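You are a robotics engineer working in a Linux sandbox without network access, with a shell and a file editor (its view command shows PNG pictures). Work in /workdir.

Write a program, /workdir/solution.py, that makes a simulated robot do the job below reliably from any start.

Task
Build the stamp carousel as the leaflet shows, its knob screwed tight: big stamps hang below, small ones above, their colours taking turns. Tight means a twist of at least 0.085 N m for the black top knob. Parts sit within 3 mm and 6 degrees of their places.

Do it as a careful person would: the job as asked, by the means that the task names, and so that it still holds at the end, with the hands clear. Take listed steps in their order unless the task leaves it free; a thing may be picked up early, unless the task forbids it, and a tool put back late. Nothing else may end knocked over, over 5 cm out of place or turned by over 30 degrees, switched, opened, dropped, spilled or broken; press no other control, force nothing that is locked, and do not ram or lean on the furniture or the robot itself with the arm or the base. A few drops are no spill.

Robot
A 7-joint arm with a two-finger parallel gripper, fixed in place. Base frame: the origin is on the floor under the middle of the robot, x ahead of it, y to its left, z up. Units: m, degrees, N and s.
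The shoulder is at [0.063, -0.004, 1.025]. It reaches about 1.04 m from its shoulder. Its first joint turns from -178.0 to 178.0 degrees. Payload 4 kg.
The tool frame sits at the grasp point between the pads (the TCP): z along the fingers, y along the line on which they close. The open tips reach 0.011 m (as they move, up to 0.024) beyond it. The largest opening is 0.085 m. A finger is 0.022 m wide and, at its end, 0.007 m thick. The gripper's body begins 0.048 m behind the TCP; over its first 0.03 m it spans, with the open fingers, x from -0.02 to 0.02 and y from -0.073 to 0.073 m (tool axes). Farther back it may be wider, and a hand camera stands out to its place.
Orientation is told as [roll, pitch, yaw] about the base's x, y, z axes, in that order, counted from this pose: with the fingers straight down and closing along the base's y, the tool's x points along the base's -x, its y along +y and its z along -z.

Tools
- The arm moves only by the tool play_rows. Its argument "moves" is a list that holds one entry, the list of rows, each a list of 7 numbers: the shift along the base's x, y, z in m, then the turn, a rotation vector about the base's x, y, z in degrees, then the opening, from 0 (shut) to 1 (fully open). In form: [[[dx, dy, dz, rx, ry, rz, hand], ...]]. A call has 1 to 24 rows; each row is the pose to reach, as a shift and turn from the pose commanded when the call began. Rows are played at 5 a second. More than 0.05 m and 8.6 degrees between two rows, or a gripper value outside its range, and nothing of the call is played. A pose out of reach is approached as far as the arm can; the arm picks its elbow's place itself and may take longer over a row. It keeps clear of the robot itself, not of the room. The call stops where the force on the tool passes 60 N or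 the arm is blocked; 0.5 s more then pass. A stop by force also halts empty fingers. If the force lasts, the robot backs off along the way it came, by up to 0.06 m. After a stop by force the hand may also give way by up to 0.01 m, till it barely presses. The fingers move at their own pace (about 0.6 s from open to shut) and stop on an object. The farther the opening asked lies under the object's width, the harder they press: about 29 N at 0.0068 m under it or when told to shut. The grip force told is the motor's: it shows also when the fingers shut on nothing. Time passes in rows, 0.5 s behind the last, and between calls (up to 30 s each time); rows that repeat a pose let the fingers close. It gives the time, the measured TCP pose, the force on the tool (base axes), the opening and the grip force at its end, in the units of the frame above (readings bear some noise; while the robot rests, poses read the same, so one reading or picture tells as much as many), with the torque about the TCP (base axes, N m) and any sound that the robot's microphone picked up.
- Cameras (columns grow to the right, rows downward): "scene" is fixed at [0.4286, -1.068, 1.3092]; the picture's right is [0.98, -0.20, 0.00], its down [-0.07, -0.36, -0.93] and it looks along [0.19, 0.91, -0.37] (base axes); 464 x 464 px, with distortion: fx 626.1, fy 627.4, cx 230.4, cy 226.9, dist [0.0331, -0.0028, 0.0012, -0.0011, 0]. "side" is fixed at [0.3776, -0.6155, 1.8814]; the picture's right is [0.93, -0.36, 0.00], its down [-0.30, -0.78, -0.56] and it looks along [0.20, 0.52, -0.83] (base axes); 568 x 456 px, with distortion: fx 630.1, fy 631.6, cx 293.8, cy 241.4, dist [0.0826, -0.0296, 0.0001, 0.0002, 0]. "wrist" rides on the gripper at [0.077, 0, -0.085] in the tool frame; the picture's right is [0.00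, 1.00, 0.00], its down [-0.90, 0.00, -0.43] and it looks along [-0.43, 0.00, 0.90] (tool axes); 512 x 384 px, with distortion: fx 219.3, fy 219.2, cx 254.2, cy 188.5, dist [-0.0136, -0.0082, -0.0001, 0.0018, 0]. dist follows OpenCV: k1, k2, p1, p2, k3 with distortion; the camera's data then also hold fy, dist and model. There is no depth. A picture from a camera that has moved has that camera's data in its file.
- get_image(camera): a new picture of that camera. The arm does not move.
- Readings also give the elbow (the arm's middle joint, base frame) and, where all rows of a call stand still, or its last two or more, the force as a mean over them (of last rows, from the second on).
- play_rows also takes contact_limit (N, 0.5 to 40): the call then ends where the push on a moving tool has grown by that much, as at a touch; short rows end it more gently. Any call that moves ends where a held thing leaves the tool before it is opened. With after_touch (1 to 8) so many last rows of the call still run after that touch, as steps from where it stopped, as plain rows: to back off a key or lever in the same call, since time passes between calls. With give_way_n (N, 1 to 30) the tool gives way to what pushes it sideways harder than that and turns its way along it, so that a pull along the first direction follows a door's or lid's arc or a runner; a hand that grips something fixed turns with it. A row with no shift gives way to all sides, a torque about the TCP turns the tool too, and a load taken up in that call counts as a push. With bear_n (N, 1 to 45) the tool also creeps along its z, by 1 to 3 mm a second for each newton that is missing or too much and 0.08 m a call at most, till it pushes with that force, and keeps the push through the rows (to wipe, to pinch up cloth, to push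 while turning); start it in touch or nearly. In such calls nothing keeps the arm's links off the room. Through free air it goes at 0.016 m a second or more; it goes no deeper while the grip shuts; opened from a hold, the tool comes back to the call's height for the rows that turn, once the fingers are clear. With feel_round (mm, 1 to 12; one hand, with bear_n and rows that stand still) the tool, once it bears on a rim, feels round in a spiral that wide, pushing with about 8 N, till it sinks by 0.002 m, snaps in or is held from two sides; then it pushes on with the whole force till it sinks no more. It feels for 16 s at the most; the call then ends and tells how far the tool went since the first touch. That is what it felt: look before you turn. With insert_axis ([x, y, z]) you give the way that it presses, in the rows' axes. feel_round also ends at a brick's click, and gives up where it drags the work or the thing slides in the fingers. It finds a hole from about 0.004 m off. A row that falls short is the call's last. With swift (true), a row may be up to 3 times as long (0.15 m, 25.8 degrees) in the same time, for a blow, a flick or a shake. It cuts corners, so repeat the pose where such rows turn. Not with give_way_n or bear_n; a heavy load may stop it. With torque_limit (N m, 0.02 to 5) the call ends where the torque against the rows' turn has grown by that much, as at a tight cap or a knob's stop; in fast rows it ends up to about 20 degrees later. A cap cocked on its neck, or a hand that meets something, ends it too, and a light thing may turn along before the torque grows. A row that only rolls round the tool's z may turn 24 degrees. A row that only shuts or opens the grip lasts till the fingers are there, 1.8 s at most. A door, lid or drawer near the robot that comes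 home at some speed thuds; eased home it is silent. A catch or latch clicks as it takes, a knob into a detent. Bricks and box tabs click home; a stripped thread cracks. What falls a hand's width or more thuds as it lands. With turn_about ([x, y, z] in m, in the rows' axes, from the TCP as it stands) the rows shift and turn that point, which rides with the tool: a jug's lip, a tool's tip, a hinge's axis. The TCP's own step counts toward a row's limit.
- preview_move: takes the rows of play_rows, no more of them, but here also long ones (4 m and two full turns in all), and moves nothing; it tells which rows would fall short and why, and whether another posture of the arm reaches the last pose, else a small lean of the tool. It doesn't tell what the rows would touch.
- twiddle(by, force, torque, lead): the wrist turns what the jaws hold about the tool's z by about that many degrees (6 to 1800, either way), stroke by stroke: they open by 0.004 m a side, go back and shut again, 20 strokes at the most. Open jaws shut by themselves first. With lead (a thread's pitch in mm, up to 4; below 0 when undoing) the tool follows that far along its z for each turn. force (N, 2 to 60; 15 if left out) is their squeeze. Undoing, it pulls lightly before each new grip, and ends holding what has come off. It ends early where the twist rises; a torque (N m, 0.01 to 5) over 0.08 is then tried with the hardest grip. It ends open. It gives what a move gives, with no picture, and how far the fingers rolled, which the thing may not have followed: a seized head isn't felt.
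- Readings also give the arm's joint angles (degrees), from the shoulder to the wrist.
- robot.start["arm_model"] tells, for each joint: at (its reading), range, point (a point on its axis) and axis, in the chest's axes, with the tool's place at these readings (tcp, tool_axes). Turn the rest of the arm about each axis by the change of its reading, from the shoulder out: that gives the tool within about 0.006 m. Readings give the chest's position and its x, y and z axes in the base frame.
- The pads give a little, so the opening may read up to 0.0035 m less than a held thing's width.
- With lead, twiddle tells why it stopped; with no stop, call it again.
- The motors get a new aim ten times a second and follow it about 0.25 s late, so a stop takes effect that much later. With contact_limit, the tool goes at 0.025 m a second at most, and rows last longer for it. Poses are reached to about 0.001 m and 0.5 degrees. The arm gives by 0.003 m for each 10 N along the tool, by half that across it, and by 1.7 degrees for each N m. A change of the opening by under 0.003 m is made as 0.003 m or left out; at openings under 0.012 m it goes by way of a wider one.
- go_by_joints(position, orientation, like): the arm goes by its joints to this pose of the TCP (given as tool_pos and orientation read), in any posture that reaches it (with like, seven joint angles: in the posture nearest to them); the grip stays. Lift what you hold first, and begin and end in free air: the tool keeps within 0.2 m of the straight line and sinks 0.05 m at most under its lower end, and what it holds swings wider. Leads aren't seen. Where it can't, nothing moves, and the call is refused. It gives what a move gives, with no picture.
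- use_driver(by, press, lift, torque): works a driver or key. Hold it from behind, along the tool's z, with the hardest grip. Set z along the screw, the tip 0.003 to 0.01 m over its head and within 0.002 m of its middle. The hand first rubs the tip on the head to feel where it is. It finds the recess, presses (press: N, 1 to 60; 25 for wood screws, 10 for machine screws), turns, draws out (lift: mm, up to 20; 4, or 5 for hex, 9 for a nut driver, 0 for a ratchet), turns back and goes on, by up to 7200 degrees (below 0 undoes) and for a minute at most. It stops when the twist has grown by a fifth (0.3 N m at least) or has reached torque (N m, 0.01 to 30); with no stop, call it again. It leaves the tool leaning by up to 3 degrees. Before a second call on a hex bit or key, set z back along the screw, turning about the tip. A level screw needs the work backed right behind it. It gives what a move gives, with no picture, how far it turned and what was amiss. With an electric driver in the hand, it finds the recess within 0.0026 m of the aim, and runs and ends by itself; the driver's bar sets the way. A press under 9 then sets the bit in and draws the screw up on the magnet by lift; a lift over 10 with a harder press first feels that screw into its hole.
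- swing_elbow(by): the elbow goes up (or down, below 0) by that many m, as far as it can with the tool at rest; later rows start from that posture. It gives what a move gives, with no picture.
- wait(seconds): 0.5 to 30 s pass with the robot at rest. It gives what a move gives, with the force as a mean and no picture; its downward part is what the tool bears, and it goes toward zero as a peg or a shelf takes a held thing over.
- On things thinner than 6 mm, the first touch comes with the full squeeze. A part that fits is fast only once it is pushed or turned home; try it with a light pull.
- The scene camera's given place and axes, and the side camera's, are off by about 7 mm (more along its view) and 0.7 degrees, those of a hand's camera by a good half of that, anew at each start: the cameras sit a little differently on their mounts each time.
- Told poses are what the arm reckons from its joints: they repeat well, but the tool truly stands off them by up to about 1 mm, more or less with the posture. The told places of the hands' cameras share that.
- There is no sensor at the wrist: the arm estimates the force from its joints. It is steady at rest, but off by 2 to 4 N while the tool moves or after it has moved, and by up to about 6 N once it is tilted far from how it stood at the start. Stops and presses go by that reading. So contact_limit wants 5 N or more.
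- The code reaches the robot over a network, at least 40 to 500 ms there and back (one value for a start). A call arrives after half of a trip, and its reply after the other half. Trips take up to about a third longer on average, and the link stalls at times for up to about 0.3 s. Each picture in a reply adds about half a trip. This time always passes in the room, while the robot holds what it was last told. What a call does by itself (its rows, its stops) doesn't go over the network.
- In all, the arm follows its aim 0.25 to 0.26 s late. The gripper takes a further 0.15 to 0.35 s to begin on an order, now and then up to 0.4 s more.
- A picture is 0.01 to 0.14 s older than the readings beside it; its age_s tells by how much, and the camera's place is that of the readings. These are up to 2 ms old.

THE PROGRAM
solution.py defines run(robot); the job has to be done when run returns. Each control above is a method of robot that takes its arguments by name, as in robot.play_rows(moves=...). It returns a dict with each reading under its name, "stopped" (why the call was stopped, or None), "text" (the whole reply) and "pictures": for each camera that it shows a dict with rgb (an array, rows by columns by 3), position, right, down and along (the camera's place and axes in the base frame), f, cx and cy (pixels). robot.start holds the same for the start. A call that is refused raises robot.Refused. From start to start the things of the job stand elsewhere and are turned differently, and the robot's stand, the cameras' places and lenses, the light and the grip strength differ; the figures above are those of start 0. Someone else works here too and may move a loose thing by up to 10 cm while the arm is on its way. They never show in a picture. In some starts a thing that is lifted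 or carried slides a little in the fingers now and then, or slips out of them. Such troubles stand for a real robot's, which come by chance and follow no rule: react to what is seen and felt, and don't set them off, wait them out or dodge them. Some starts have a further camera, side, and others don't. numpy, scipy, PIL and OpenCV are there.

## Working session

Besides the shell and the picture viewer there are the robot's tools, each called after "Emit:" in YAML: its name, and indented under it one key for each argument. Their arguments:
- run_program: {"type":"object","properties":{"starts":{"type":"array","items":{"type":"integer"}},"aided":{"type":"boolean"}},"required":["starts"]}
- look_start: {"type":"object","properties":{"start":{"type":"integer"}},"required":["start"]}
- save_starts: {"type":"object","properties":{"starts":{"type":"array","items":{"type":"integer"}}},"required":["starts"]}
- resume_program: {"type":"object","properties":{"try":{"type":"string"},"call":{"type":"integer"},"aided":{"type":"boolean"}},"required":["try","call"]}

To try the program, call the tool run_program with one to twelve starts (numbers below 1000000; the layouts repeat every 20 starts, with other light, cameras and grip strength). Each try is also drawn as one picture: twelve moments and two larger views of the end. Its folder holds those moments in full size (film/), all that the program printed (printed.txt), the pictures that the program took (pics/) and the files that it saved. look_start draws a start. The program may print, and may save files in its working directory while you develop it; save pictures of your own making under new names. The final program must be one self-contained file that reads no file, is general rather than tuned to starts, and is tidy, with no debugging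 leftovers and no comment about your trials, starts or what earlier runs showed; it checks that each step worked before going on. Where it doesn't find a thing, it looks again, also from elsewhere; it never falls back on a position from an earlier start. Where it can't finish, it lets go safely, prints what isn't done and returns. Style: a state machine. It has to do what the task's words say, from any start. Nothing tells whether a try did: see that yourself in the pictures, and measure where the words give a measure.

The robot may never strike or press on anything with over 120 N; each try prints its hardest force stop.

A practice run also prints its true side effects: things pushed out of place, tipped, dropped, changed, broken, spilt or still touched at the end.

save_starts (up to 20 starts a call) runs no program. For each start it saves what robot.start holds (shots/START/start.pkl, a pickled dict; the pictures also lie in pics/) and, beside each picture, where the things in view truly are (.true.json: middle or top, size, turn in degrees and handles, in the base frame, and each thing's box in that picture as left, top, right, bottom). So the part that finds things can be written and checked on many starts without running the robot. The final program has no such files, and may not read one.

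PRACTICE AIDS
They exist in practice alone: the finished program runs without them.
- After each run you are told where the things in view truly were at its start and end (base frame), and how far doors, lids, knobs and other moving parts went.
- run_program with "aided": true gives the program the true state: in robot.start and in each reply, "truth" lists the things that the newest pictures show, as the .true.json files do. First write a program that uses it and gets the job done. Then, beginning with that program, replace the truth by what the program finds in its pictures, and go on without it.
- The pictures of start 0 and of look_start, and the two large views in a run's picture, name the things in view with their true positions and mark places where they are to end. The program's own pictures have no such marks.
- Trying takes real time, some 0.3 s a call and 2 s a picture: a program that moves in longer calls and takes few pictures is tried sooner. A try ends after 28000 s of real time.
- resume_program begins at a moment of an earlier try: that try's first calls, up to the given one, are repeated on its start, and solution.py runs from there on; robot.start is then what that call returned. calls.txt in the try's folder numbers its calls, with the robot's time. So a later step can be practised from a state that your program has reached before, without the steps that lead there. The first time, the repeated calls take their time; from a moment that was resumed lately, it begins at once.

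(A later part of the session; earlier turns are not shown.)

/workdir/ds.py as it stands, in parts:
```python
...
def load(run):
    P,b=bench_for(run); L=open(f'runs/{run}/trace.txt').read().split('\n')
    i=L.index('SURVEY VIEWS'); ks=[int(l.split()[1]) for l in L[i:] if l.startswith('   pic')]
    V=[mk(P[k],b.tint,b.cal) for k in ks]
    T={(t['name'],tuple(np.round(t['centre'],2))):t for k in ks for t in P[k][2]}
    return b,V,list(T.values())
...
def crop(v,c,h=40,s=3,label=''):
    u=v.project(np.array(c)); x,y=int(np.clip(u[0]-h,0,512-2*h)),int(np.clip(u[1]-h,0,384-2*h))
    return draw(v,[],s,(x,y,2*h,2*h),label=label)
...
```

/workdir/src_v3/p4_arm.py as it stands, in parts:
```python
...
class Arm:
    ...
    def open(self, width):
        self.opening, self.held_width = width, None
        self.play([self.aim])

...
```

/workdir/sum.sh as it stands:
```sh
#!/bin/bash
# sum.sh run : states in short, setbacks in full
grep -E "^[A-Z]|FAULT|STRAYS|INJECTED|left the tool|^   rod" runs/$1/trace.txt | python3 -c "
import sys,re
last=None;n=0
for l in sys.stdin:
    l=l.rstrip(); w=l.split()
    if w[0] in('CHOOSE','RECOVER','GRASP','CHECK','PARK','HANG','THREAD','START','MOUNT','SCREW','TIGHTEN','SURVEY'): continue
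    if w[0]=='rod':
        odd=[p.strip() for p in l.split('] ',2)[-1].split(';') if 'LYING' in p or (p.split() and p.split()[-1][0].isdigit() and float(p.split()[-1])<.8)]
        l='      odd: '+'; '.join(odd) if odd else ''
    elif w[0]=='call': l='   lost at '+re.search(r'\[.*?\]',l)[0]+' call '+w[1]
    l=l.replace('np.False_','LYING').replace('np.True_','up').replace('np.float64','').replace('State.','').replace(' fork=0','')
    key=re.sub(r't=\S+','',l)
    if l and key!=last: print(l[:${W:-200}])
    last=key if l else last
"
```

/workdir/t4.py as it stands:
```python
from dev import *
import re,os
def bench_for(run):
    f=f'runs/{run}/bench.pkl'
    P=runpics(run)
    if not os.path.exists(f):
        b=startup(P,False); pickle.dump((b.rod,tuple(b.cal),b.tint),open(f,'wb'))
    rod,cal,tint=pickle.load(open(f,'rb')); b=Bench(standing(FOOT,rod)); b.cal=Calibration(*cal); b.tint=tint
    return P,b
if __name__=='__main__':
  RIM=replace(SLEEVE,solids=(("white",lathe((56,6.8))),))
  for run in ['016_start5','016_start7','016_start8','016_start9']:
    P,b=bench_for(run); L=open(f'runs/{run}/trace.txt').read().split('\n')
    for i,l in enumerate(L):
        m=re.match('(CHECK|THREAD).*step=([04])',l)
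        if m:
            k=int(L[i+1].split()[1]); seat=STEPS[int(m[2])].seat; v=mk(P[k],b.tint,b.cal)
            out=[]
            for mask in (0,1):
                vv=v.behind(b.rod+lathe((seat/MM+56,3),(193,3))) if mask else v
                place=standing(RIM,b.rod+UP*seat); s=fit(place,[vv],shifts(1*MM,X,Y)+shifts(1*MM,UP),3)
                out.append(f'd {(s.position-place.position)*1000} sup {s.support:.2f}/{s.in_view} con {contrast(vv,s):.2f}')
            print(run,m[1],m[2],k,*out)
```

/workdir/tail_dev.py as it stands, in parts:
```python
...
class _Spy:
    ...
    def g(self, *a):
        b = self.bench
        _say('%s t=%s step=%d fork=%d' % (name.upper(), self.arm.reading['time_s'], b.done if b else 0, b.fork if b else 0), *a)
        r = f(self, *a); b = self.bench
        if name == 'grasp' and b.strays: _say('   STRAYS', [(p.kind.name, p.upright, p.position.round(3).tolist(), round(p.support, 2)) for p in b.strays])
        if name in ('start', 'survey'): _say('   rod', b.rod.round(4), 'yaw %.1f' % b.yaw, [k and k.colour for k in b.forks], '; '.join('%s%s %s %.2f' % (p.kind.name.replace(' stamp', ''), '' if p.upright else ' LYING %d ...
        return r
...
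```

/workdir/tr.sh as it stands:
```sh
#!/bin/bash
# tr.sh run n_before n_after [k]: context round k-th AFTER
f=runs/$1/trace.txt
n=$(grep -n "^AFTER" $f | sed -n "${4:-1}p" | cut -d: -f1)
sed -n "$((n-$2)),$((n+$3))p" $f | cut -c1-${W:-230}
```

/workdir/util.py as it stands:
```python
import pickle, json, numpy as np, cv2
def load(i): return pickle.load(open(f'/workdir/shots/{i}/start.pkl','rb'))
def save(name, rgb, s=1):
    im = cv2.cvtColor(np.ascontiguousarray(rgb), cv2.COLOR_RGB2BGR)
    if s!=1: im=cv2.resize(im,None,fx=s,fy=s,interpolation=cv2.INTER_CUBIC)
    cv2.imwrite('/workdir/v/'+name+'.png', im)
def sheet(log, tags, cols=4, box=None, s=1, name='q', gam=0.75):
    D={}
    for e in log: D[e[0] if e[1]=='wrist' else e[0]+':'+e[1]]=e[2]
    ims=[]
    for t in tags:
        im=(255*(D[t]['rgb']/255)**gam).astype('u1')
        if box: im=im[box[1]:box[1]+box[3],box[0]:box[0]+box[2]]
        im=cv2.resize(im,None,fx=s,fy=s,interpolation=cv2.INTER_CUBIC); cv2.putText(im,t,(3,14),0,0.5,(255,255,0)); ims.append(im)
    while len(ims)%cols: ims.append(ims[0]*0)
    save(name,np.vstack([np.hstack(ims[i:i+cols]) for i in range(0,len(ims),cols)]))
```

```bash
cd /workdir; ./sum.sh 023_start47; ./tr.sh 023_start47 14 16 1
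```

```text
   lost at [0.6288, 0.0085, 0.9451] call 348
AFTER t=587.2 step=7 fork=1 the part slipped out of the fingers HANG
      odd: small yellow LYING -37 [649, -68, 754] 0.70
AFTER t=616.2 step=7 fork=1 no small yellow stamp is to be seen within reach CHOOSE
      odd: small yellow LYING -37 [648, -68, 754] 0.69
AFTER t=645.2 step=7 fork=1 no small yellow stamp is to be seen within reach CHOOSE
      odd: small yellow LYING -37 [649, -68, 754] 0.70
AFTER t=674.9 step=7 fork=1 no small yellow stamp is to be seen within reach CHOOSE
      odd: small yellow LYING -37 [649, -68, 754] 0.68
AFTER t=705.4 step=7 fork=1 no small yellow stamp is to be seen within reach CHOOSE
      odd: small yellow LYING -36 [648, -68, 754] 0.69
AFTER t=734.6 step=7 fork=1 no small yellow stamp is to be seen within reach CHOOSE
      odd: small yellow LYING -37 [649, -68, 754] 0.69
AFTER t=763.7 step=7 fork=1 no small yellow stamp is to be seen within reach CHOOSE
      odd: small yellow LYING -37 [649, -68, 754] 0.71
AFTER t=794.3 step=7 fork=1 no small yellow stamp is to be seen within reach CHOOSE
      odd: small yellow LYING -37 [648, -68, 754] 0.68
AFTER t=824.5 step=7 fork=1 no small yellow stamp is to be seen within reach CHOOSE
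      odd: small yellow LYING -37 [649, -68, 754] 0.72
AFTER t=853.7 step=7 fork=1 no small yellow stamp is to be seen within reach CHOOSE
GIVE_UP t=853.7 step=7 fork=1
     settle [0.6791, -0.0004, 0.9657, 0.0, 19.8845] err [ 0.2 -0.2 -0.1] F [0.9, -0.5, 1.1]
CHECK t=572.2 step=7 fork=2
   pic 60 call 339
     fit fit_wheel small wheel at [0.7271 0.0204 0.9036] d [ 0.3 -0.1  0.1] lean [0.1 0.6] yaw 90.0 sup 0.78/134
     fit hung_stamp small green stamp at [ 6.926e-01 -2.000e-04  8.725e-01] d [-0.1 -0.7 -1.4] lean [0. 0.]  sup 1.00/35
     fit hung_stamp small green stamp at [ 0.6839 -0.0011  0.874 ] d [-1.   2.8  0.1] lean [0. 0.]  sup 0.12/33
CHOOSE t=572.2 step=7 fork=2
GRASP t=572.2 step=7 fork=1
   pic 61 call 341
     fit grasp small yellow stamp at [ 0.6359 -0.2332  0.7439] d [-0.3  1.2  0. ] lean [0. 0.]  sup 1.00/35
   call 343 play_rows {'contact_limit': 7} [0.6325, -0.2327, 0.8045] F [1.2, -1.2, 2.5] w 0.0315  {}
     settle [0.6326, -0.2332, 0.8044, 0.0, 20.0] err [-0.2  0.3  0.3] F [1.2, -1.4, 2.4]
HANG t=583.7 step=7 fork=1
   call 348 play_rows {} [0.6288, 0.0085, 0.9451] F [0.7, -1.8, 2.8] w 0.0 stopped in row 7: the held thing left the tool; the commande {'heard': 'thud'}
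AFTER t=587.2 step=7 fork=1 the part slipped out of the fingers State.HANG
RECOVER t=587.2 step=7 fork=1
     settle [0.6288, 0.0083, 0.9451, 0.1327, 19.899] err [ 0.2 -0.1  0. ] F [0.7, -0.2, 1.8]
SURVEY t=589.8 step=7 fork=1
   pic 62 call 353
   pic 63 call 355
   pic 64 call 357
     fit fit_wheel small wheel at [0.7273 0.021  0.902 ] d [ 0.1  0.4 -1.6] lean [-0.3 -0.7] yaw 90.3 sup 0.69/378
     fit hung_stamp small green stamp at [0.727  0.061  0.8721] d [-0.1  0.3 -0.4] lean [0. 0.]  sup 0.67/138
     fit hung_stamp small green stamp at [0.727  0.061  0.8721] d [-0.1 -8.7 -0.5] lean [0. 0.]  sup 0.67/138
     fit hung_stamp small green stamp at [0.6878 0.0401 0.8722] d [-5.  -0.6  0.1] lean [0. 0.]  sup 0.02/131
     fit hung_stamp small green stamp at [0.688  0.0566 0.8717] d [ 3.  11.5 -0.3] lean [0. 0.]  sup 0.05/131
     fit hung_stamp small yellow stamp at [0.6888 0.0385 0.8708] d [-4.  -2.1 -1.2] lean [0. 0.]  sup 0.14/128
     fit hung_stamp small yellow stamp at [0.6887 0.0385 0.8708] d [ 3.7 -6.6 -1.2] lean [0. 0.]  sup 0.14/128
     fit hung_stamp small green stamp at [ 0.6925 -0.      0.8722] d [-0.5 -1.   0.7] lean [0. 0.]  sup 0.70/131
     fit hung_stamp small green stamp at [ 0.6925 -0.      0.8722] d [7.3 3.5 0.8] lean [0. 0.]  sup 0.70/131
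     fit hung_stamp small green stamp at [ 0.7222 -0.0241  0.8703] d [-5.3 -5.4 -1.2] lean [0. 0.]  sup 0.04/120
```

```bash
cd /workdir; ./sum.sh 023_start33; W=200 ./tr.sh 023_start33 22 1 1; echo; echo ======; W=200 ./tr.sh 023_start45 75 3 1 | grep -v "settle" | cut -c1-200
```

```text
AFTER t=107.1 step=1 the part found no seat THREAD
PUT_DOWN t=148.5 step=1
   STRAYS [('knob', LYING, [0.482, 0.221, 0.757], (0.86))]
   lost at [0.748, -0.1463, 0.8524] call 279
AFTER t=458.8 step=6 fork=1 the part slipped out of the fingers THREAD
FINISH t=918.7 step=9 fork=1
     settle [0.675, 0.0176, 0.8472, 0.0, 51.9925] err [-0.3 -0.3  0.4] F [1.0, -2.3, 3.3]
CHECK t=64.7 step=0 fork=0
   pic 10 call 34
     fit track foot at [0.7271 0.0179 0.744 ] d [-0.4 -0.   0. ] lean [0. 0.]  sup 0.95/84
     fit on_rod sleeve at [0.7269 0.0178 0.7601] d [-0.4 -0.1  0.1] lean [0. 0.]  sup 0.86/21
CHOOSE t=64.7 step=1 fork=0
GRASP t=64.7 step=1 fork=0
   pic 11 call 36
     fit grasp washer at [0.6286 0.0771 0.753 ] d [-0.   0.1  0. ] lean [0. 0.]  sup 1.00/37
   call 38 play_rows {'contact_limit': 7} [0.6283, 0.0668, 0.7686] F [-0.5, 0.3, 1.7] w 0.0367  {}
     settle [0.6286, 0.0661, 0.7686, 90.0, 52.0] err [-0.2  0.4  0.2] F [-0.6, 0.2, 1.4]
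THREAD t=76.0 step=1 fork=0
   pic 12 call 44
     fit seen_in_hand washer at [0.634  0.0186 0.9551] d [-0.2  0.2  0.3] lean [-0.2  0. ]  sup 0.90/58
     fit track foot at [0.7276 0.018  0.744 ] d [0.3 0.1 0. ] lean [0. 0.]  sup 0.95/62
     settle [0.7168, 0.018, 0.9658, 0.0, 52.0143] err [ 0.1 -0.4 -0.3] F [0.0, -2.5, 3.4]
   call 47 play_rows {'contact_limit': 7} [0.717, 0.018, 0.9504] F [1.3, -1.1, 3.8] w 0.0208 stopped in row 12: the force on the tool changed by as much  {}
   call 48 play_rows {'bear_n': 8, 'insert_axis': [0, 0, -1], 'feel_round': 4} [0.7175, 0.0178, 0.9448] F [0.1, -2.6, 5.0] w 0.0208 stopped in row 2: it sank and bears again, or is held from t {'the t
   call 49 play_rows {'contact_limit': 7} [0.7182, 0.018, 0.9433] F [-0.2, -1.1, 3.7] w 0.0208 stopped in row 4: the force on the tool changed by as much a {}
   call 50 play_rows {'bear_n': 8, 'insert_axis': [0, 0, -1], 'feel_round': 4} [0.7159, 0.0169, 0.8633] F [1.1, -2.3, 4.4] w 0.0208  {'the tool went since the first touch': [-0.0027, -0.0011, -0.0799]
   call 51 play_rows {'contact_limit': 7} [0.7161, 0.0171, 0.8471] F [0.3, -0.7, 4.5] w 0.0208  {}
   call 52 play_rows {'contact_limit': 7} [0.7162, 0.017, 0.8201] F [0.8, -1.1, 4.4] w 0.0208  {}
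AFTER t=107.1 step=1 fork=0 the part found no seat State.THREAD
RECOVER t=107.1 step=1 fork=0

======
CHOOSE t=520.6 step=7 fork=3
GRASP t=520.6 step=7 fork=2
   pic 58 call 322
     fit grasp small green stamp at [ 0.5601 -0.1979  0.7442] d [-1.4  0.7  0. ] lean [0. 0.]  sup 1.00/34
   call 324 play_rows {'contact_limit': 7} [0.5574, -0.1977, 0.8055] F [-1.7, 2.4, 0.0] w 0.032  {}
HANG t=532.0 step=7 fork=2
   pic 59 call 332
     fit seen_in_hand small green stamp at [0.6572 0.0884 0.8836] d [-0.1 -0.2  0.1] lean [-0.1 -0. ]  sup 1.00/19
     fit seen_in_hand small green stamp at [0.657  0.0884 0.883 ] d [-0.3 -0.2  5.5] lean [-0.1 -0. ]  sup 1.00/19
     fit seen_in_hand small green stamp at [0.6568 0.0885 0.8822] d [-0.5 -0.1 10.7] lean [-0.1 -0. ]  sup 1.00/18
     fit fit_wheel small wheel at [0.7192 0.0516 0.9031] d [ 0.1  0.4 -0.2] lean [0.2 0.3] yaw 28.9 sup 0.61/137
   call 334 play_rows {'contact_limit': 6} [0.6822, 0.0733, 0.9457] F [-2.9, 0.9, -0.2] w 0.0165  {}
PARK t=544.0 step=7 fork=2
   call 335 play_rows {'contact_limit': 9} [0.681, 0.0332, 0.9458] F [-3.2, 1.8, -0.4] w 0.0165  {}
   call 336 play_rows {'contact_limit': 5} [0.6808, 0.033, 0.9381] F [-1.9, 0.7, -0.9] w 0.0165  {}
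CHECK t=552.3 step=7 fork=2
   pic 60 call 339
     fit fit_wheel small wheel at [0.7192 0.0512 0.9032] d [ 0.1 -0.2  0. ] lean [0.4 0.5] yaw 89.1 sup 0.81/125
     fit hung_stamp small green stamp at [0.6843 0.0317 0.8725] d [-0.2 -0.3 -1.1] lean [0. 0.]  sup 1.00/36
     fit hung_stamp small green stamp at [0.6751 0.0306 0.8737] d [-1.6  3.  -0.1] lean [0. 0.]  sup 0.31/32
CHOOSE t=552.3 step=7 fork=2
GRASP t=552.3 step=7 fork=1
   pic 61 call 341
     fit grasp small yellow stamp at [ 0.6182 -0.1985  0.7442] d [-1.2  0.6  0. ] lean [0. 0.]  sup 1.00/34
   call 343 play_rows {'contact_limit': 7} [0.615, -0.1987, 0.8056] F [-3.1, -0.1, -1.6] w 0.0314  {}
HANG t=563.5 step=7 fork=1
   pic 62 call 351
     fit seen_in_hand small yellow stamp at [0.6575 0.088  0.8825] d [-0.1 -0.1 -2.2] lean [-0. -0.]  sup 0.83/18
     fit seen_in_hand small yellow stamp at [0.6573 0.088  0.8817] d [-0.3 -0.1  3. ] lean [-0. -0.]  sup 0.89/18
     fit seen_in_hand small yellow stamp at [0.6571 0.088  0.8811] d [-0.5 -0.1  8.4] lean [-0. -0.]  sup 0.94/18
     fit fit_wheel small wheel at [0.7194 0.0519 0.9031] d [ 0.2  1.  -0.1] lean [-0.   0.9] yaw 89.0 sup 0.66/126
   call 353 play_rows {'contact_limit': 6} [0.6827, 0.0738, 0.9492] F [-1.9, 0.5, 0.7] w 0.0165  {}
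PARK t=574.1 step=7 fork=1
   call 354 play_rows {'contact_limit': 9} [0.6809, 0.033, 0.9488] F [-1.7, 1.1, -0.5] w 0.0165  {}
   call 355 play_rows {'contact_limit': 5} [0.6811, 0.0333, 0.9423] F [-1.3, 1.6, -1.3] w 0.0165  {}
CHECK t=582.3 step=7 fork=1
   pic 63 call 358
     fit fit_wheel small wheel at [0.7191 0.0514 0.9032] d [-0.3 -0.5  0.1] lean [0.1 0.2] yaw 148.8 sup 0.81/116
     fit hung_stamp small yellow stamp at [0.6846 0.0322 0.8725] d [ 0.3 -0.1 -0.8] lean [0. 0.]  sup 1.00/35
     fit hung_stamp small yellow stamp at [0.6764 0.0287 0.8733] d [-0.1  0.7  0. ] lean [0. 0.]  sup 0.22/32
CHOOSE t=582.3 step=8 fork=1
GRASP t=582.3 step=8 fork=1
   pic 64 call 361
     fit grasp knob at [0.5897 0.0549 0.7442] d [0.4 0.8 0. ] lean [0. 0.]  sup 1.00/42
   call 363 play_rows {'contact_limit': 7} [0.5895, 0.0555, 0.7738] F [-1.9, 1.3, 0.9] w 0.0413  {}
MOUNT t=596.8 step=8 fork=1
   pic 65 call 370
     fit fit_wheel small wheel at [0.7199 0.0511 0.9037] d [ 0.6 -0.2  0.5] lean [-0.5  0.3] yaw 148.9 sup 0.52/105
   call 373 play_rows {'contact_limit': 5} [0.7193, 0.0523, 0.9651] F [0.7, 1.9, 1.6] w 0.0257 stopped in row 14: the force on the tool changed by as much  {}
   call 374 play_rows {'bear_n': 8, 'insert_axis': [0, 0, -1], 'feel_round': 4} [0.7192, 0.0512, 0.9649] F [4.6, 1.4, 5.3] w 0.0257  {'the tool went since the first touch': [0.0002, -0.0012, -0.0001]}
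   call 375 play_rows {'bear_n': 8, 'insert_axis': [0, 0, -1]} [0.7176, 0.0511, 0.9598] F [-1.1, 2.4, 8.5] w 0.0261  {}
   call 376 play_rows {'bear_n': 8, 'insert_axis': [0, 0, -1]} [0.7154, 0.0523, 0.9595] F [-6.3, 0.9, 7.2] w 0.0261  {}
   call 377 play_rows {'bear_n': 8, 'insert_axis': [0, 0, -1]} [0.7182, 0.0533, 0.9588] F [0.9, 2.6, 8.1] w 0.0261  {}
   call 379 play_rows {'contact_limit': 5} [0.718, 0.0533, 0.9589] F [-0.2, 2.2, 1.3] w 0.0261 stopped in row 5: the force on the tool changed by as much a {}
SCREW t=646.0 step=8 fork=1
   call 381 twiddle {'by': 900, 'force': 15, 'torque': 0.12, 'lead': 1.0} [0.7172, 0.0528, 0.9568] F [-0.4, 0.6, -0.3] w 0.0389  {'fingers rolled': 900.0}
   call 383 twiddle {'by': 900, 'force': 15, 'torque': 0.12, 'lead': 1.0} [0.717, 0.0525, 0.9536] F [-0.8, 0.1, 0.6] w 0.0389  {'fingers rolled': 900.0}
   call 385 twiddle {'by': 900, 'force': 15, 'torque': 0.12, 'lead': 1.0} [0.7166, 0.0526, 0.9542] F [-1.3, 0.4, 0.1] w 0.0389 the twist at the wrist rose to the torque asked for {'fingers rolled': 73
TIGHTEN t=816.5 step=8 fork=1
CHECK t=831.3 step=8 fork=1
   pic 66 call 400
     fit fit_wheel small wheel at [0.7186 0.0503 0.904 ] d [-1.  -0.1  0.3] lean [0.9 2.1] yaw 162.9 sup 0.18/116
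AFTER t=831.3 step=8 fork=1 the carousel is not where it was State.CHECK
RECOVER t=831.3 step=8 fork=1
SURVEY t=833.7 step=8 fork=1
```

```bash
cd /workdir; for r in 023_start33 023_start46 020_start34; do echo == $r; grep -A14 "^MOUNT" runs/$r/trace.txt | grep -v "settle\|pic\|fit" | cut -c1-170; done; python - <<'E'
import pickle
for r,ks in (('023_start45',range(372,382)),):
    C=pickle.load(open(f'runs/{r}/calls.pkl','rb'))
    for k in ks:
        n,kw,x=C[k]; print(k,n,x['tool_pos'],x['orientation'],'T',x['torque'],'j7',x['joint angles'][6],x['finger_force'],x['time_s'],x.get('heard'))
    print(C[374][2]['text'])
E
```

```text
== 023_start33
MOUNT t=682.2 step=8 fork=1
   call 438 play_rows {'contact_limit': 5} [0.7264, 0.0182, 0.9638] F [0.1, -0.2, 1.4] w 0.0255 stopped in row 14: the force on the tool changed by as much  {}
   call 439 play_rows {'bear_n': 8, 'insert_axis': [0, 0, -1], 'feel_round': 4} [0.7262, 0.0169, 0.9635] F [4.9, 1.8, 6.7] w 0.0255  {'the tool went since the first touch
   call 440 play_rows {'bear_n': 8, 'insert_axis': [0, 0, -1]} [0.7265, 0.0172, 0.9633] F [4.3, 2.8, 7.5] w 0.0255  {}
   call 441 play_rows {'bear_n': 8, 'insert_axis': [0, 0, -1]} [0.7277, 0.0167, 0.9626] F [5.1, 2.5, 7.0] w 0.0255  {}
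   call 442 play_rows {'bear_n': 8, 'insert_axis': [0, 0, -1]} [0.7262, 0.0158, 0.9618] F [3.7, -0.1, 7.1] w 0.0255  {}
   call 444 play_rows {'contact_limit': 5} [0.7265, 0.0158, 0.9619] F [3.3, -0.1, -0.7] w 0.0255 stopped in row 5: the force on the tool changed by as much a {}
SCREW t=729.1 step=8 fork=1
   call 446 twiddle {'by': 900, 'force': 15, 'torque': 0.12, 'lead': 1.0} [0.7266, 0.0171, 0.9601] F [-1.0, 0.6, 0.0] w 0.0387  {'fingers rolled': 740.0}
   call 448 twiddle {'by': 900, 'force': 15, 'torque': 0.12, 'lead': 1.0} [0.7274, 0.017, 0.9574] F [0.3, 0.2, -0.1] w 0.0393  {'fingers rolled': 900.0}
== 023_start46
MOUNT t=555.8 step=8 fork=1
   call 373 play_rows {'contact_limit': 5} [0.7171, 0.0325, 0.9631] F [1.1, 0.5, 1.6] w 0.0255 stopped in row 15: the force on the tool changed by as much  {}
   call 374 play_rows {'bear_n': 8, 'insert_axis': [0, 0, -1], 'feel_round': 4} [0.7171, 0.0314, 0.9626] F [4.2, 0.3, 7.8] w 0.0255  {'the tool went since the first touch
   call 375 play_rows {'bear_n': 8, 'insert_axis': [0, 0, -1]} [0.7173, 0.0315, 0.9624] F [5.1, 1.2, 6.8] w 0.0255  {}
   call 376 play_rows {'bear_n': 8, 'insert_axis': [0, 0, -1]} [0.7169, 0.0311, 0.9617] F [4.5, 1.0, 7.0] w 0.0255  {}
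   call 377 play_rows {'bear_n': 8, 'insert_axis': [0, 0, -1]} [0.717, 0.0314, 0.9611] F [3.6, -0.6, 7.1] w 0.0255  {}
   call 379 play_rows {'contact_limit': 5} [0.7165, 0.0313, 0.9614] F [2.1, 0.5, -1.3] w 0.0255 stopped in row 5: the force on the tool changed by as much a {}
SCREW t=603.0 step=8 fork=1
   call 381 twiddle {'by': 900, 'force': 15, 'torque': 0.12, 'lead': 1.0} [0.7165, 0.0322, 0.9595] F [-0.3, -0.9, -0.2] w 0.0393  {'fingers rolled': 740.0}
   call 383 twiddle {'by': 900, 'force': 15, 'torque': 0.12, 'lead': 1.0} [0.7157, 0.0314, 0.9567] F [0.0, -0.6, 0.8] w 0.0393  {'fingers rolled': 900.0}
== 020_start34
MOUNT t=573.8 step=8 fork=1
   call 373 play_rows {'contact_limit': 5} [0.7118, 0.0605, 0.9643] F [-3.0, -0.7, 0.3] w 0.0256 stopped in row 13: the force on the tool changed by as much  {}
SCREW t=588.6 step=8 fork=1
   call 374 twiddle {'by': 900, 'force': 15, 'torque': 0.12, 'lead': 1.0} [0.7118, 0.0601, 0.9624] F [-2.9, -0.3, -1.3] w 0.0387  {'fingers rolled': 880.0}
   call 376 twiddle {'by': 900, 'force': 15, 'torque': 0.12, 'lead': 1.0} [0.7112, 0.0598, 0.9601] F [-2.5, 0.5, 0.6] w 0.0387  {'fingers rolled': 900.0}
   call 378 twiddle {'by': 900, 'force': 15, 'torque': 0.12, 'lead': 1.0} [0.7112, 0.0603, 0.9596] F [-2.9, 0.4, 0.0] w 0.0387 the twist at the wrist rose to the torque a
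TIGHTEN t=775.7 step=8 fork=1
372 play_rows [0.7192, 0.0523, 0.982] [-0.1, 0.1, -179.9] T [-0.05, -0.34, 0.24] j7 6.9 43.6 607.1 None
373 play_rows [0.7193, 0.0523, 0.9651] [-0.2, 0.1, -179.9] T [-0.06, -0.17, 0.38] j7 8.0 43.9 610.5 None
374 play_rows [0.7192, 0.0512, 0.9649] [-0.2, 0.6, 179.6] T [0.06, 0.19, 0.22] j7 7.7 43.8 627.8 None
375 play_rows [0.7176, 0.0511, 0.9598] [0.3, -0.3, -49.1] T [-0.05, -0.11, -0.29] j7 132.2 43.6 632.5 None
376 play_rows [0.7154, 0.0523, 0.9595] [0.2, 0.2, 179.9] T [0.09, -0.13, 0.02] j7 5.9 43.9 637.4 None
377 play_rows [0.7182, 0.0533, 0.9588] [-0.3, -0.4, 33.9] T [0.12, -0.08, 0.08] j7 -135.9 43.8 642.5 None
378 play_rows [0.7182, 0.0533, 0.9589] [-0.4, -0.3, 33.9] T [0.12, -0.18, 0.05] j7 -136.0 43.7 643.4 None
379 play_rows [0.718, 0.0533, 0.9589] [-0.4, -0.3, 33.9] T [0.15, -0.09, 0.03] j7 -136.0 43.6 645.1 None
380 play_rows [0.718, 0.0532, 0.9589] [-0.3, -0.2, 34.0] T [0.18, -0.23, 0.07] j7 -136.0 43.9 646.0 None
381 twiddle [0.7172, 0.0528, 0.9568] [0.1, -0.1, 33.9] T [-0.19, 0.02, 0.13] j7 -142.8 0.0 717.7 None
time_s: 627.8
tool_pos: [0.7192, 0.0512, 0.9649]
orientation: [-0.2, 0.6, 179.6]
force: [4.6, 1.4, 5.3]
mean force: [-1.03, 0.28, 8.53]
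torque: [0.06, 0.19, 0.22]
grip_width: 0.0257
finger_force: 43.8
joint angles: [15.6, 57.2, 43.7, 35.3, -35.9, 94.7, 7.7]
elbow: [0.405, 0.0892, 1.249]
joints allow a turn about the tool's z of: [190.0, -180.0]
the tool went since the first touch: [0.0002, -0.0012, -0.0001]
chest position: [0.0, -0.0, 1.0248]
chest axes: [[1.0, 0.0, 0.0], [0.0, 1.0, 0.0], [0.0, 0.0, 1.0]]
```

```bash
cd /workdir; W=190 ./tr.sh 023_start33 0 60 1 | grep -v "settle\|   rod" | cut -c1-190; grep -A12 "^THREAD.*step=1" runs/020_start33/trace.txt | cut -c1-170;  ls runs/023_start33/pics | sed -n '1,3p;20,30p'
```

```text
AFTER t=107.1 step=1 fork=0 the part found no seat State.THREAD
RECOVER t=107.1 step=1 fork=0
SURVEY t=110.2 step=1 fork=0
   pic 13 call 56
   pic 14 call 58
   pic 15 call 60
THREAD t=118.9 step=1 fork=0
   pic 16 call 62
     fit seen_in_hand washer at [0.6349 0.0176 0.9529] d [ 0.8  0.2 -1.4] lean [-0.2  0.3]  sup 0.25/56
     fit track foot at [0.7275 0.0178 0.744 ] d [-0.1 -0.1  0. ] lean [0. 0.]  sup 0.95/64
   call 65 play_rows {'contact_limit': 7} [0.7169, 0.0177, 0.9373] F [1.4, -0.5, 3.2] w 0.0205  {}
   call 66 play_rows {'contact_limit': 7} [0.7173, 0.0178, 0.8455] F [0.5, -0.2, 3.4] w 0.0205  {}
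   call 67 play_rows {'contact_limit': 7} [0.7172, 0.018, 0.8205] F [0.7, -0.5, 3.3] w 0.0205  {}
AFTER t=136.7 step=1 fork=0 the part found no seat State.THREAD
RECOVER t=136.7 step=1 fork=0
SURVEY t=139.7 step=1 fork=0
   pic 17 call 71
   pic 18 call 73
   pic 19 call 75
PUT_DOWN t=148.5 step=1 fork=0
   call 78 play_rows {'contact_limit': 5} [0.571, 0.0927, 0.7678] F [-0.4, 0.7, 1.2] w 0.0205 stopped in row 7: the force on the tool changed by as much a {}
CHOOSE t=161.2 step=1 fork=0
GRASP t=161.2 step=1 fork=0
   pic 20 call 84
     fit grasp washer at [ 0.6325 -0.0465  0.753 ] d [0.4 0.2 0. ] lean [0. 0.]  sup 1.00/37
   call 86 play_rows {'contact_limit': 7} [0.6322, -0.0363, 0.7691] F [0.8, -2.6, 1.1] w 0.0367  {}
THREAD t=177.4 step=1 fork=0
   pic 21 call 92
     fit seen_in_hand washer at [0.6335 0.0176 0.9566] d [-0.7 -0.   0.9] lean [-0.2 -0.1]  sup 0.87/61
     fit track foot at [0.7275 0.018  0.744 ] d [0.  0.3 0. ] lean [0. 0.]  sup 0.95/59
   call 95 play_rows {'contact_limit': 7} [0.7169, 0.0174, 0.9368] F [-0.2, -1.4, 4.0] w 0.022  {}
   call 96 play_rows {'contact_limit': 7} [0.7167, 0.0178, 0.8454] F [0.4, -1.9, 3.1] w 0.022  {}
   call 97 play_rows {'contact_limit': 7} [0.7165, 0.0176, 0.831] F [0.0, -2.0, 3.8] w 0.022 stopped in row 12: the force on the tool changed by as much  {}
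CHECK t=198.7 step=1 fork=0
   pic 22 call 100
     fit track foot at [0.7272 0.0181 0.744 ] d [-0.3  0.2  0. ] lean [0. 0.]  sup 0.93/85
     fit on_rod washer at [0.7265 0.0177 0.8167] d [-0.8 -0.3  0.7] lean [0. 0.]  sup 1.00/35
CHOOSE t=198.7 step=2 fork=0
GRASP t=198.7 step=2 fork=0
   pic 23 call 102
     fit grasp big wheel at [0.739  0.1935 0.744 ] d [-0.7  0.1  0. ] lean [0. 0.] yaw -28.5 sup 0.99/201
   call 104 play_rows {'contact_limit': 7} [0.7309, 0.1937, 0.7769] F [0.7, -0.4, 3.5] w 0.0328  {}
THREAD t=209.2 step=2 fork=0
   pic 24 call 110
     fit seen_in_hand big wheel at [0.7384 0.1932 0.8189] d [-0.4  0.2 -0. ] lean [-0.1  0.4] yaw -28.5 sup 0.91/174
     fit track foot at [0.7268 0.0174 0.744 ] d [-0.6 -0.6  0. ] lean [0. 0.]  sup 0.94/89
   pic 25 call 113
     fit seen_in_hand big wheel at [0.6729 0.0172 0.9555] d [0.1 0.  0.2] lean [-0.2  0.2] yaw -28.4 sup 0.90/174
     fit track foot at [0.7271 0.0177 0.744 ] d [0. 0. 0.] lean [0. 0.]  sup 0.00/0
   call 116 play_rows {'contact_limit': 7} [0.7192, 0.0176, 0.9543] F [0.2, -0.4, 1.6] w 0.0192  {}
THREAD t=77.8 step=1 fork=0
   pic 12 call 44
     fit look_at_work washer at [0.634  0.0186 0.9549] d [ 0.   0.2 -0.1] lean [-0.2  0.3]  sup 0.88/60
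     fit track foot at [0.7273 0.0181 0.7441] d [-0.   0.2  0. ] lean [0. 0.]  sup 0.97/58
     settle [0.7165, 0.0179, 0.9666, 0.0, 52.2101] err [-0.4 -0.3 -0.4] F [0.1, -1.7, 4.8]
   call 47 play_rows {'contact_limit': 7} [0.7161, 0.0181, 0.9376] F [-0.3, -1.3, 4.1] w 0.022  {}
   call 48 play_rows {'contact_limit': 7} [0.7163, 0.0175, 0.8463] F [1.8, -3.2, 3.9] w 0.022  {}
   call 49 play_rows {'contact_limit': 7} [0.7164, 0.0172, 0.8313] F [1.1, -0.4, 4.1] w 0.022 stopped in row 11: the force on the tool changed by as much  {}
     settle [0.6731, 0.018, 0.8647, 0.0, 52.2101] err [-0.  0.  0.] F [2.5, -2.0, 4.1]
CHECK t=99.7 step=1 fork=0
   pic 13 call 52
     fit track foot at [0.7273 0.0178 0.7441] d [-0.  -0.2  0. ] lean [0. 0.]  sup 0.93/86
     fit on_rod washer at [0.7268 0.0177 0.8167] d [-0.5 -0.2  0.6] lean [0. 0.]  sup 1.00/35
000_scene.json
000_scene.png
000_side.json
020_wrist.png
023_wrist.json
023_wrist.png
033_wrist.json
033_wrist.png
044_wrist.json
044_wrist.png
046_wrist.json
046_wrist.png
057_wrist.json
057_wrist.png
```

```bash
cd /workdir; python - <<'E'
from PIL import Image
import glob
fs=sorted(glob.glob('runs/023_start33/pics/*_wrist.png'))
print([f[-13:-10] for f in fs[10:24]])
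ks=[12,16,21]
ims=[Image.open(fs[k]).crop((176,130,336,330)).resize((400,500),Image.LANCZOS) for k in ks]
W=Image.new('RGB',(1200,500)); [W.paste(im,(400*i,0)) for i,im in enumerate(ims)]; W.save('v/a.png')
E
```

```text
['044', '046', '057', '073', '075', '078', '080', '092', '094', '097', '108', '117', '126', '129']
```

View /workdir/v/a.png

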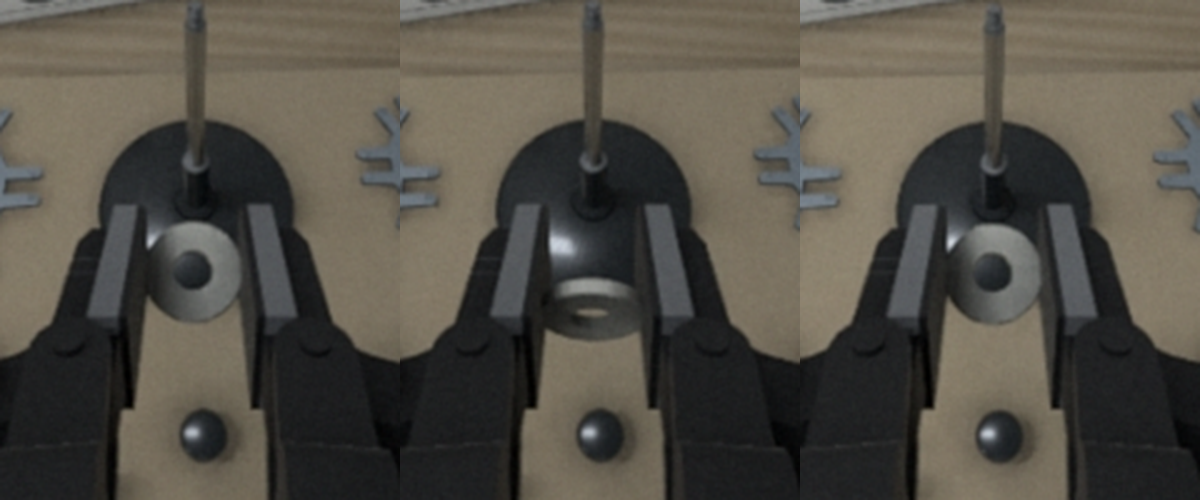

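```bash
cd /workdir
python - <<'E'
import pickle,glob,numpy as np
for f in sorted(glob.glob('runs/*/calls.pkl')):
    C=pickle.load(open(f,'rb')); g=None; prev=None
    for k,(n,kw,x) in enumerate(C):
        if not isinstance(x,dict): continue
        if n=='play_rows' and prev is not None and prev['finger_force']<5 and x['finger_force']>10: g=x
        st=x.get('stopped') or ''
        if 'left the tool' in st and 'INJECTED' not in st and g:
            print(f.split('/')[1],k,'w',g['grip_width'],'dt %.1f'%(x['time_s']-g['time_s']),'from',np.round(g['tool_pos'],3),'at',np.round(x['tool_pos'],3))
        prev=x
C=pickle.load(open('runs/023_start33/calls.pkl','rb'))
print([(k,C[k][2]['grip_width']) for k in range(40,49)])
E
cat dev.py ds.py | head -70
```

```text
import pickle, glob, numpy as np, cv2, time
from util import save
np.set_printoptions(precision=2,suppress=True,linewidth=200)
exec(''.join(open(f).read() for f in sorted(glob.glob('/workdir/src/p*.py'))))
def oldlog(run):
    return {t:(p,r,tr) for t,c,p,r,tr in pickle.load(open(f'/workdir/runs/{run}/log.pkl','rb')) if c=='wrist'}
class _R: pass
_R.start=pickle.load(open('/workdir/runs/012_start0/calls.pkl','rb'))[0][2]
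def mkarm(reading,cal=Calibration()):
    a=Arm(_R); a.reading=dict(_R.start,**reading); a.calibration=cal; return a
def mk(e,tint=None,cal=Calibration()): return View(e[0],mkarm(e[1],cal),tint)
def draw(view,parts,s=2,box=None,edges=False,mask=False,label=''):
    im=(np.clip(view.rgb*np.array([.58,.52,.44]),0,1)**0.8*255).astype('u1')
    if box is not None and len(box)==1:
        c=view.project(parts[0].point(parts[0].kind.mark)); h=box[0]; box=(int(np.clip(c[0]-h,0,512-2*h)),int(np.clip(c[1]-h,0,384-2*h)),2*h,2*h)
    x0,y0,w,h=box or (0,0,512,384)
    im=cv2.resize(im[y0:y0+h,x0:x0+w],None,fx=s,fy=s,interpolation=cv2.INTER_CUBIC)
    T=lambda u:tuple(np.clip((u-(x0,y0)+.5)*s-.5,-1e4,1e4).round().astype(int).tolist())
    if mask:
        for c in cv2.findContours(view.hidden,cv2.RETR_LIST,cv2.CHAIN_APPROX_NONE)[0]:
            for u in c[:,0]: cv2.circle(im,T(u),0,(0,255,255))
    for p in parts:
        for col,P,U,N in outlines(view,p):
            for u in U: cv2.circle(im,T(u),0 if s<3 else 1,(255,0,255) if col!='red' else (0,255,255),-1)
    if label: cv2.putText(im,label,(3,14),0,0.45,(255,255,0))
    return im
def grid(ims,cols,name='q'):
    ims=list(ims)
    while len(ims)%cols: ims.append(ims[0]*0)
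    save(name,np.vstack([np.hstack(ims[i:i+cols]) for i in range(0,len(ims),cols)]))
KN={'carousel foot':FOOT,'steel sleeve':SLEEVE,'white washer':WASHER,'big stamp wheel':BIG_WHEEL,'small stamp wheel':SMALL_WHEEL,'big red stamp':RED,'big blue stamp':BLUE,'small green stamp':GREEN,'small yellow stamp':YELLOW}
def true_parts(tr):
    return [Part(KN[t['name']],frame([*t['centre'][:2],.744+(PEG if 'washer' in t['name'] else 0)],turn(UP,t['yaw']))) for t in tr if t['name'] in KN]
m=np.load('/workdir/m0.npy'); M0=frame(m[:3],Rotation.from_rotvec(m[3:]).as_matrix())
import json
from PIL import Image
def runpics(run):
    """(picture, reading) for each get_image of a run made with the dev build"""
    C=pickle.load(open(f'/workdir/runs/{run}/calls.pkl','rb')); out=[None]
    files=[f for f in sorted(glob.glob(f'/workdir/runs/{run}/pics/*_wrist.png'))]
    idx=[n for n,c in enumerate(C) if c[0]=='get_image']; files=files[len(files)-len(idx):]
    for n,f in zip(idx,files):
        p=dict(C[n][2]['pictures']['wrist']); p['rgb']=np.array(Image.open(f).convert('RGB'))
        out.append((p,next(c[2] for c in C[n::-1] if c[0]!='get_image' and isinstance(c[2],dict))))
    return out
def startup(P,stock=True):
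    v0=mk(P[1]); views=[v0]+[mk(p,v0.tint) for p in P[2:8]]
    foot=find_foot(v0); mount=calibrate(views,[foot]).mount
    marks=[p for k in (BIG_WHEEL,SMALL_WHEEL) for p in surest(search(views,k,standing_guesses,foot.position[2]))[:1]]
    cal=calibrate(views,[foot]+marks,mount); b=Bench(foot); b.cal=cal; b.views=views; b.tint=v0.tint
    if stock: b.take_stock(views); b.map_board()
    return b
def mvec(m): return np.r_[m[:3,3]*1000,Rotation.from_matrix(m[:3,:3]).as_rotvec(degrees=True)]
from t4 import *
def runpics(run):
    C=pickle.load(open(f'/workdir/runs/{run}/calls.pkl','rb')); out=[None]
    files=[f for f in sorted(glob.glob(f'/workdir/runs/{run}/pics/*_wrist.png'))]
    idx=[n for n,c in enumerate(C) if c[0]=='get_image']; files=files[len(files)-len(idx):]
    for n,f in zip(idx,files):
        p=dict(C[n][2]['pictures']['wrist']); p['rgb']=np.array(Image.open(f).convert('RGB'))
        out.append((p,next(c[2] for c in C[n::-1] if c[0]!='get_image' and isinstance(c[2],dict)),C[n][2].get('truth') or []))
    return out
import t4; t4.runpics=runpics
def load(run):
    P,b=bench_for(run); L=open(f'runs/{run}/trace.txt').read().split('\n')
    i=L.index('SURVEY VIEWS'); ks=[int(l.split()[1]) for l in L[i:] if l.startswith('   pic')]
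    V=[mk(P[k],b.tint,b.cal) for k in ks]
    T={(t['name'],tuple(np.round(t['centre'],2))):t for k in ks for t in P[k][2]}
    return b,V,list(T.values())
RUNS=[f'018_start{i}' for i in (21,22,23,24,25)]Traceback (most recent call last):
  File "<stdin>", line 6, in <module>
KeyError: 'finger_force'
```

```bash
cd /workdir; cat > drops.py <<'E'
import pickle,glob,numpy as np,sys
for f in sorted(glob.glob(f'runs/{sys.argv[1] if len(sys.argv)>1 else ""}*/calls.pkl')):
    C=pickle.load(open(f,'rb')); g=None; prev=None
    for k,(n,kw,x) in enumerate(C):
        if not isinstance(x,dict) or 'finger_force' not in x: continue
        if n=='play_rows' and prev is not None and prev['finger_force']<5 and x['finger_force']>10: g=x
        st=x.get('stopped') or ''
        if 'left the tool' in st and 'INJECTED' not in st and g:
            print(f.split('/')[1],k,'w',g['grip_width'],'dt %.1f'%(x['time_s']-g['time_s']),'from',np.round(g['tool_pos'],3),'at',np.round(x['tool_pos'],3))
        prev=x
E
python drops.py; python - <<'E'
import pickle
C=pickle.load(open('/workdir/runs/023_start33/calls.pkl','rb'))
print([(k,C[k][2].get('grip_width')) for k in range(40,49)])
E
cat t4.py | head -20
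```

```text
016_start8 142 w 0.0204 dt 4.0 from [0.546 0.207 0.813] at [0.617 0.081 0.922]
017_start8 63 w 0.0192 dt 4.7 from [0.715 0.198 0.777] at [0.714 0.198 0.935]
017_start8 187 w 0.0204 dt 4.2 from [0.603 0.27  0.813] at [0.625 0.071 0.922]
019_start27 112 w 0.0192 dt 2.3 from [0.731 0.196 0.777] at [0.73  0.197 0.847]
019_start30 274 w 0.0136 dt 2.4 from [0.554 0.13  0.799] at [0.553 0.13  0.91 ]
019_start30 309 w 0.0208 dt 2.6 from [ 0.604 -0.009  0.772] at [ 0.604 -0.009  0.944]
019_start30 410 w 0.0208 dt 23.6 from [ 0.632 -0.017  0.772] at [0.59  0.191 0.984]
020_start33 232 w 0.0 dt 0.0 from [ 0.749 -0.146  0.804] at [ 0.749 -0.146  0.804]
020_start37 24 w 0.0132 dt 2.6 from [0.563 0.119 0.799] at [0.563 0.119 0.958]
020_start43 61 w 0.0 dt 0.0 from [0.724 0.189 0.808] at [0.724 0.189 0.808]
023_start33 279 w 0.0192 dt 2.5 from [ 0.749 -0.146  0.777] at [ 0.748 -0.146  0.852]
023_start47 348 w 0.0165 dt 4.8 from [ 0.632 -0.233  0.805] at [0.629 0.008 0.945]
[(40, 0.0215), (41, 0.022), (42, 0.0215), (43, 0.0215), (44, None), (45, 0.0208), (46, 0.0208), (47, 0.0208), (48, 0.0208)]
from dev import *
import re,os
def bench_for(run):
    f=f'runs/{run}/bench.pkl'
    P=runpics(run)
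    if not os.path.exists(f):
        b=startup(P,False); pickle.dump((b.rod,tuple(b.cal),b.tint),open(f,'wb'))
    rod,cal,tint=pickle.load(open(f,'rb')); b=Bench(standing(FOOT,rod)); b.cal=Calibration(*cal); b.tint=tint
    return P,b
if __name__=='__main__':
  RIM=replace(SLEEVE,solids=(("white",lathe((56,6.8))),))
  for run in ['016_start5','016_start7','016_start8','016_start9']:
    P,b=bench_for(run); L=open(f'runs/{run}/trace.txt').read().split('\n')
    for i,l in enumerate(L):
        m=re.match('(CHECK|THREAD).*step=([04])',l)
        if m:
            k=int(L[i+1].split()[1]); seat=STEPS[int(m[2])].seat; v=mk(P[k],b.tint,b.cal)
            out=[]
            for mask in (0,1):
                vv=v.behind(b.rod+lathe((seat/MM+56,3),(193,3))) if mask else v
```

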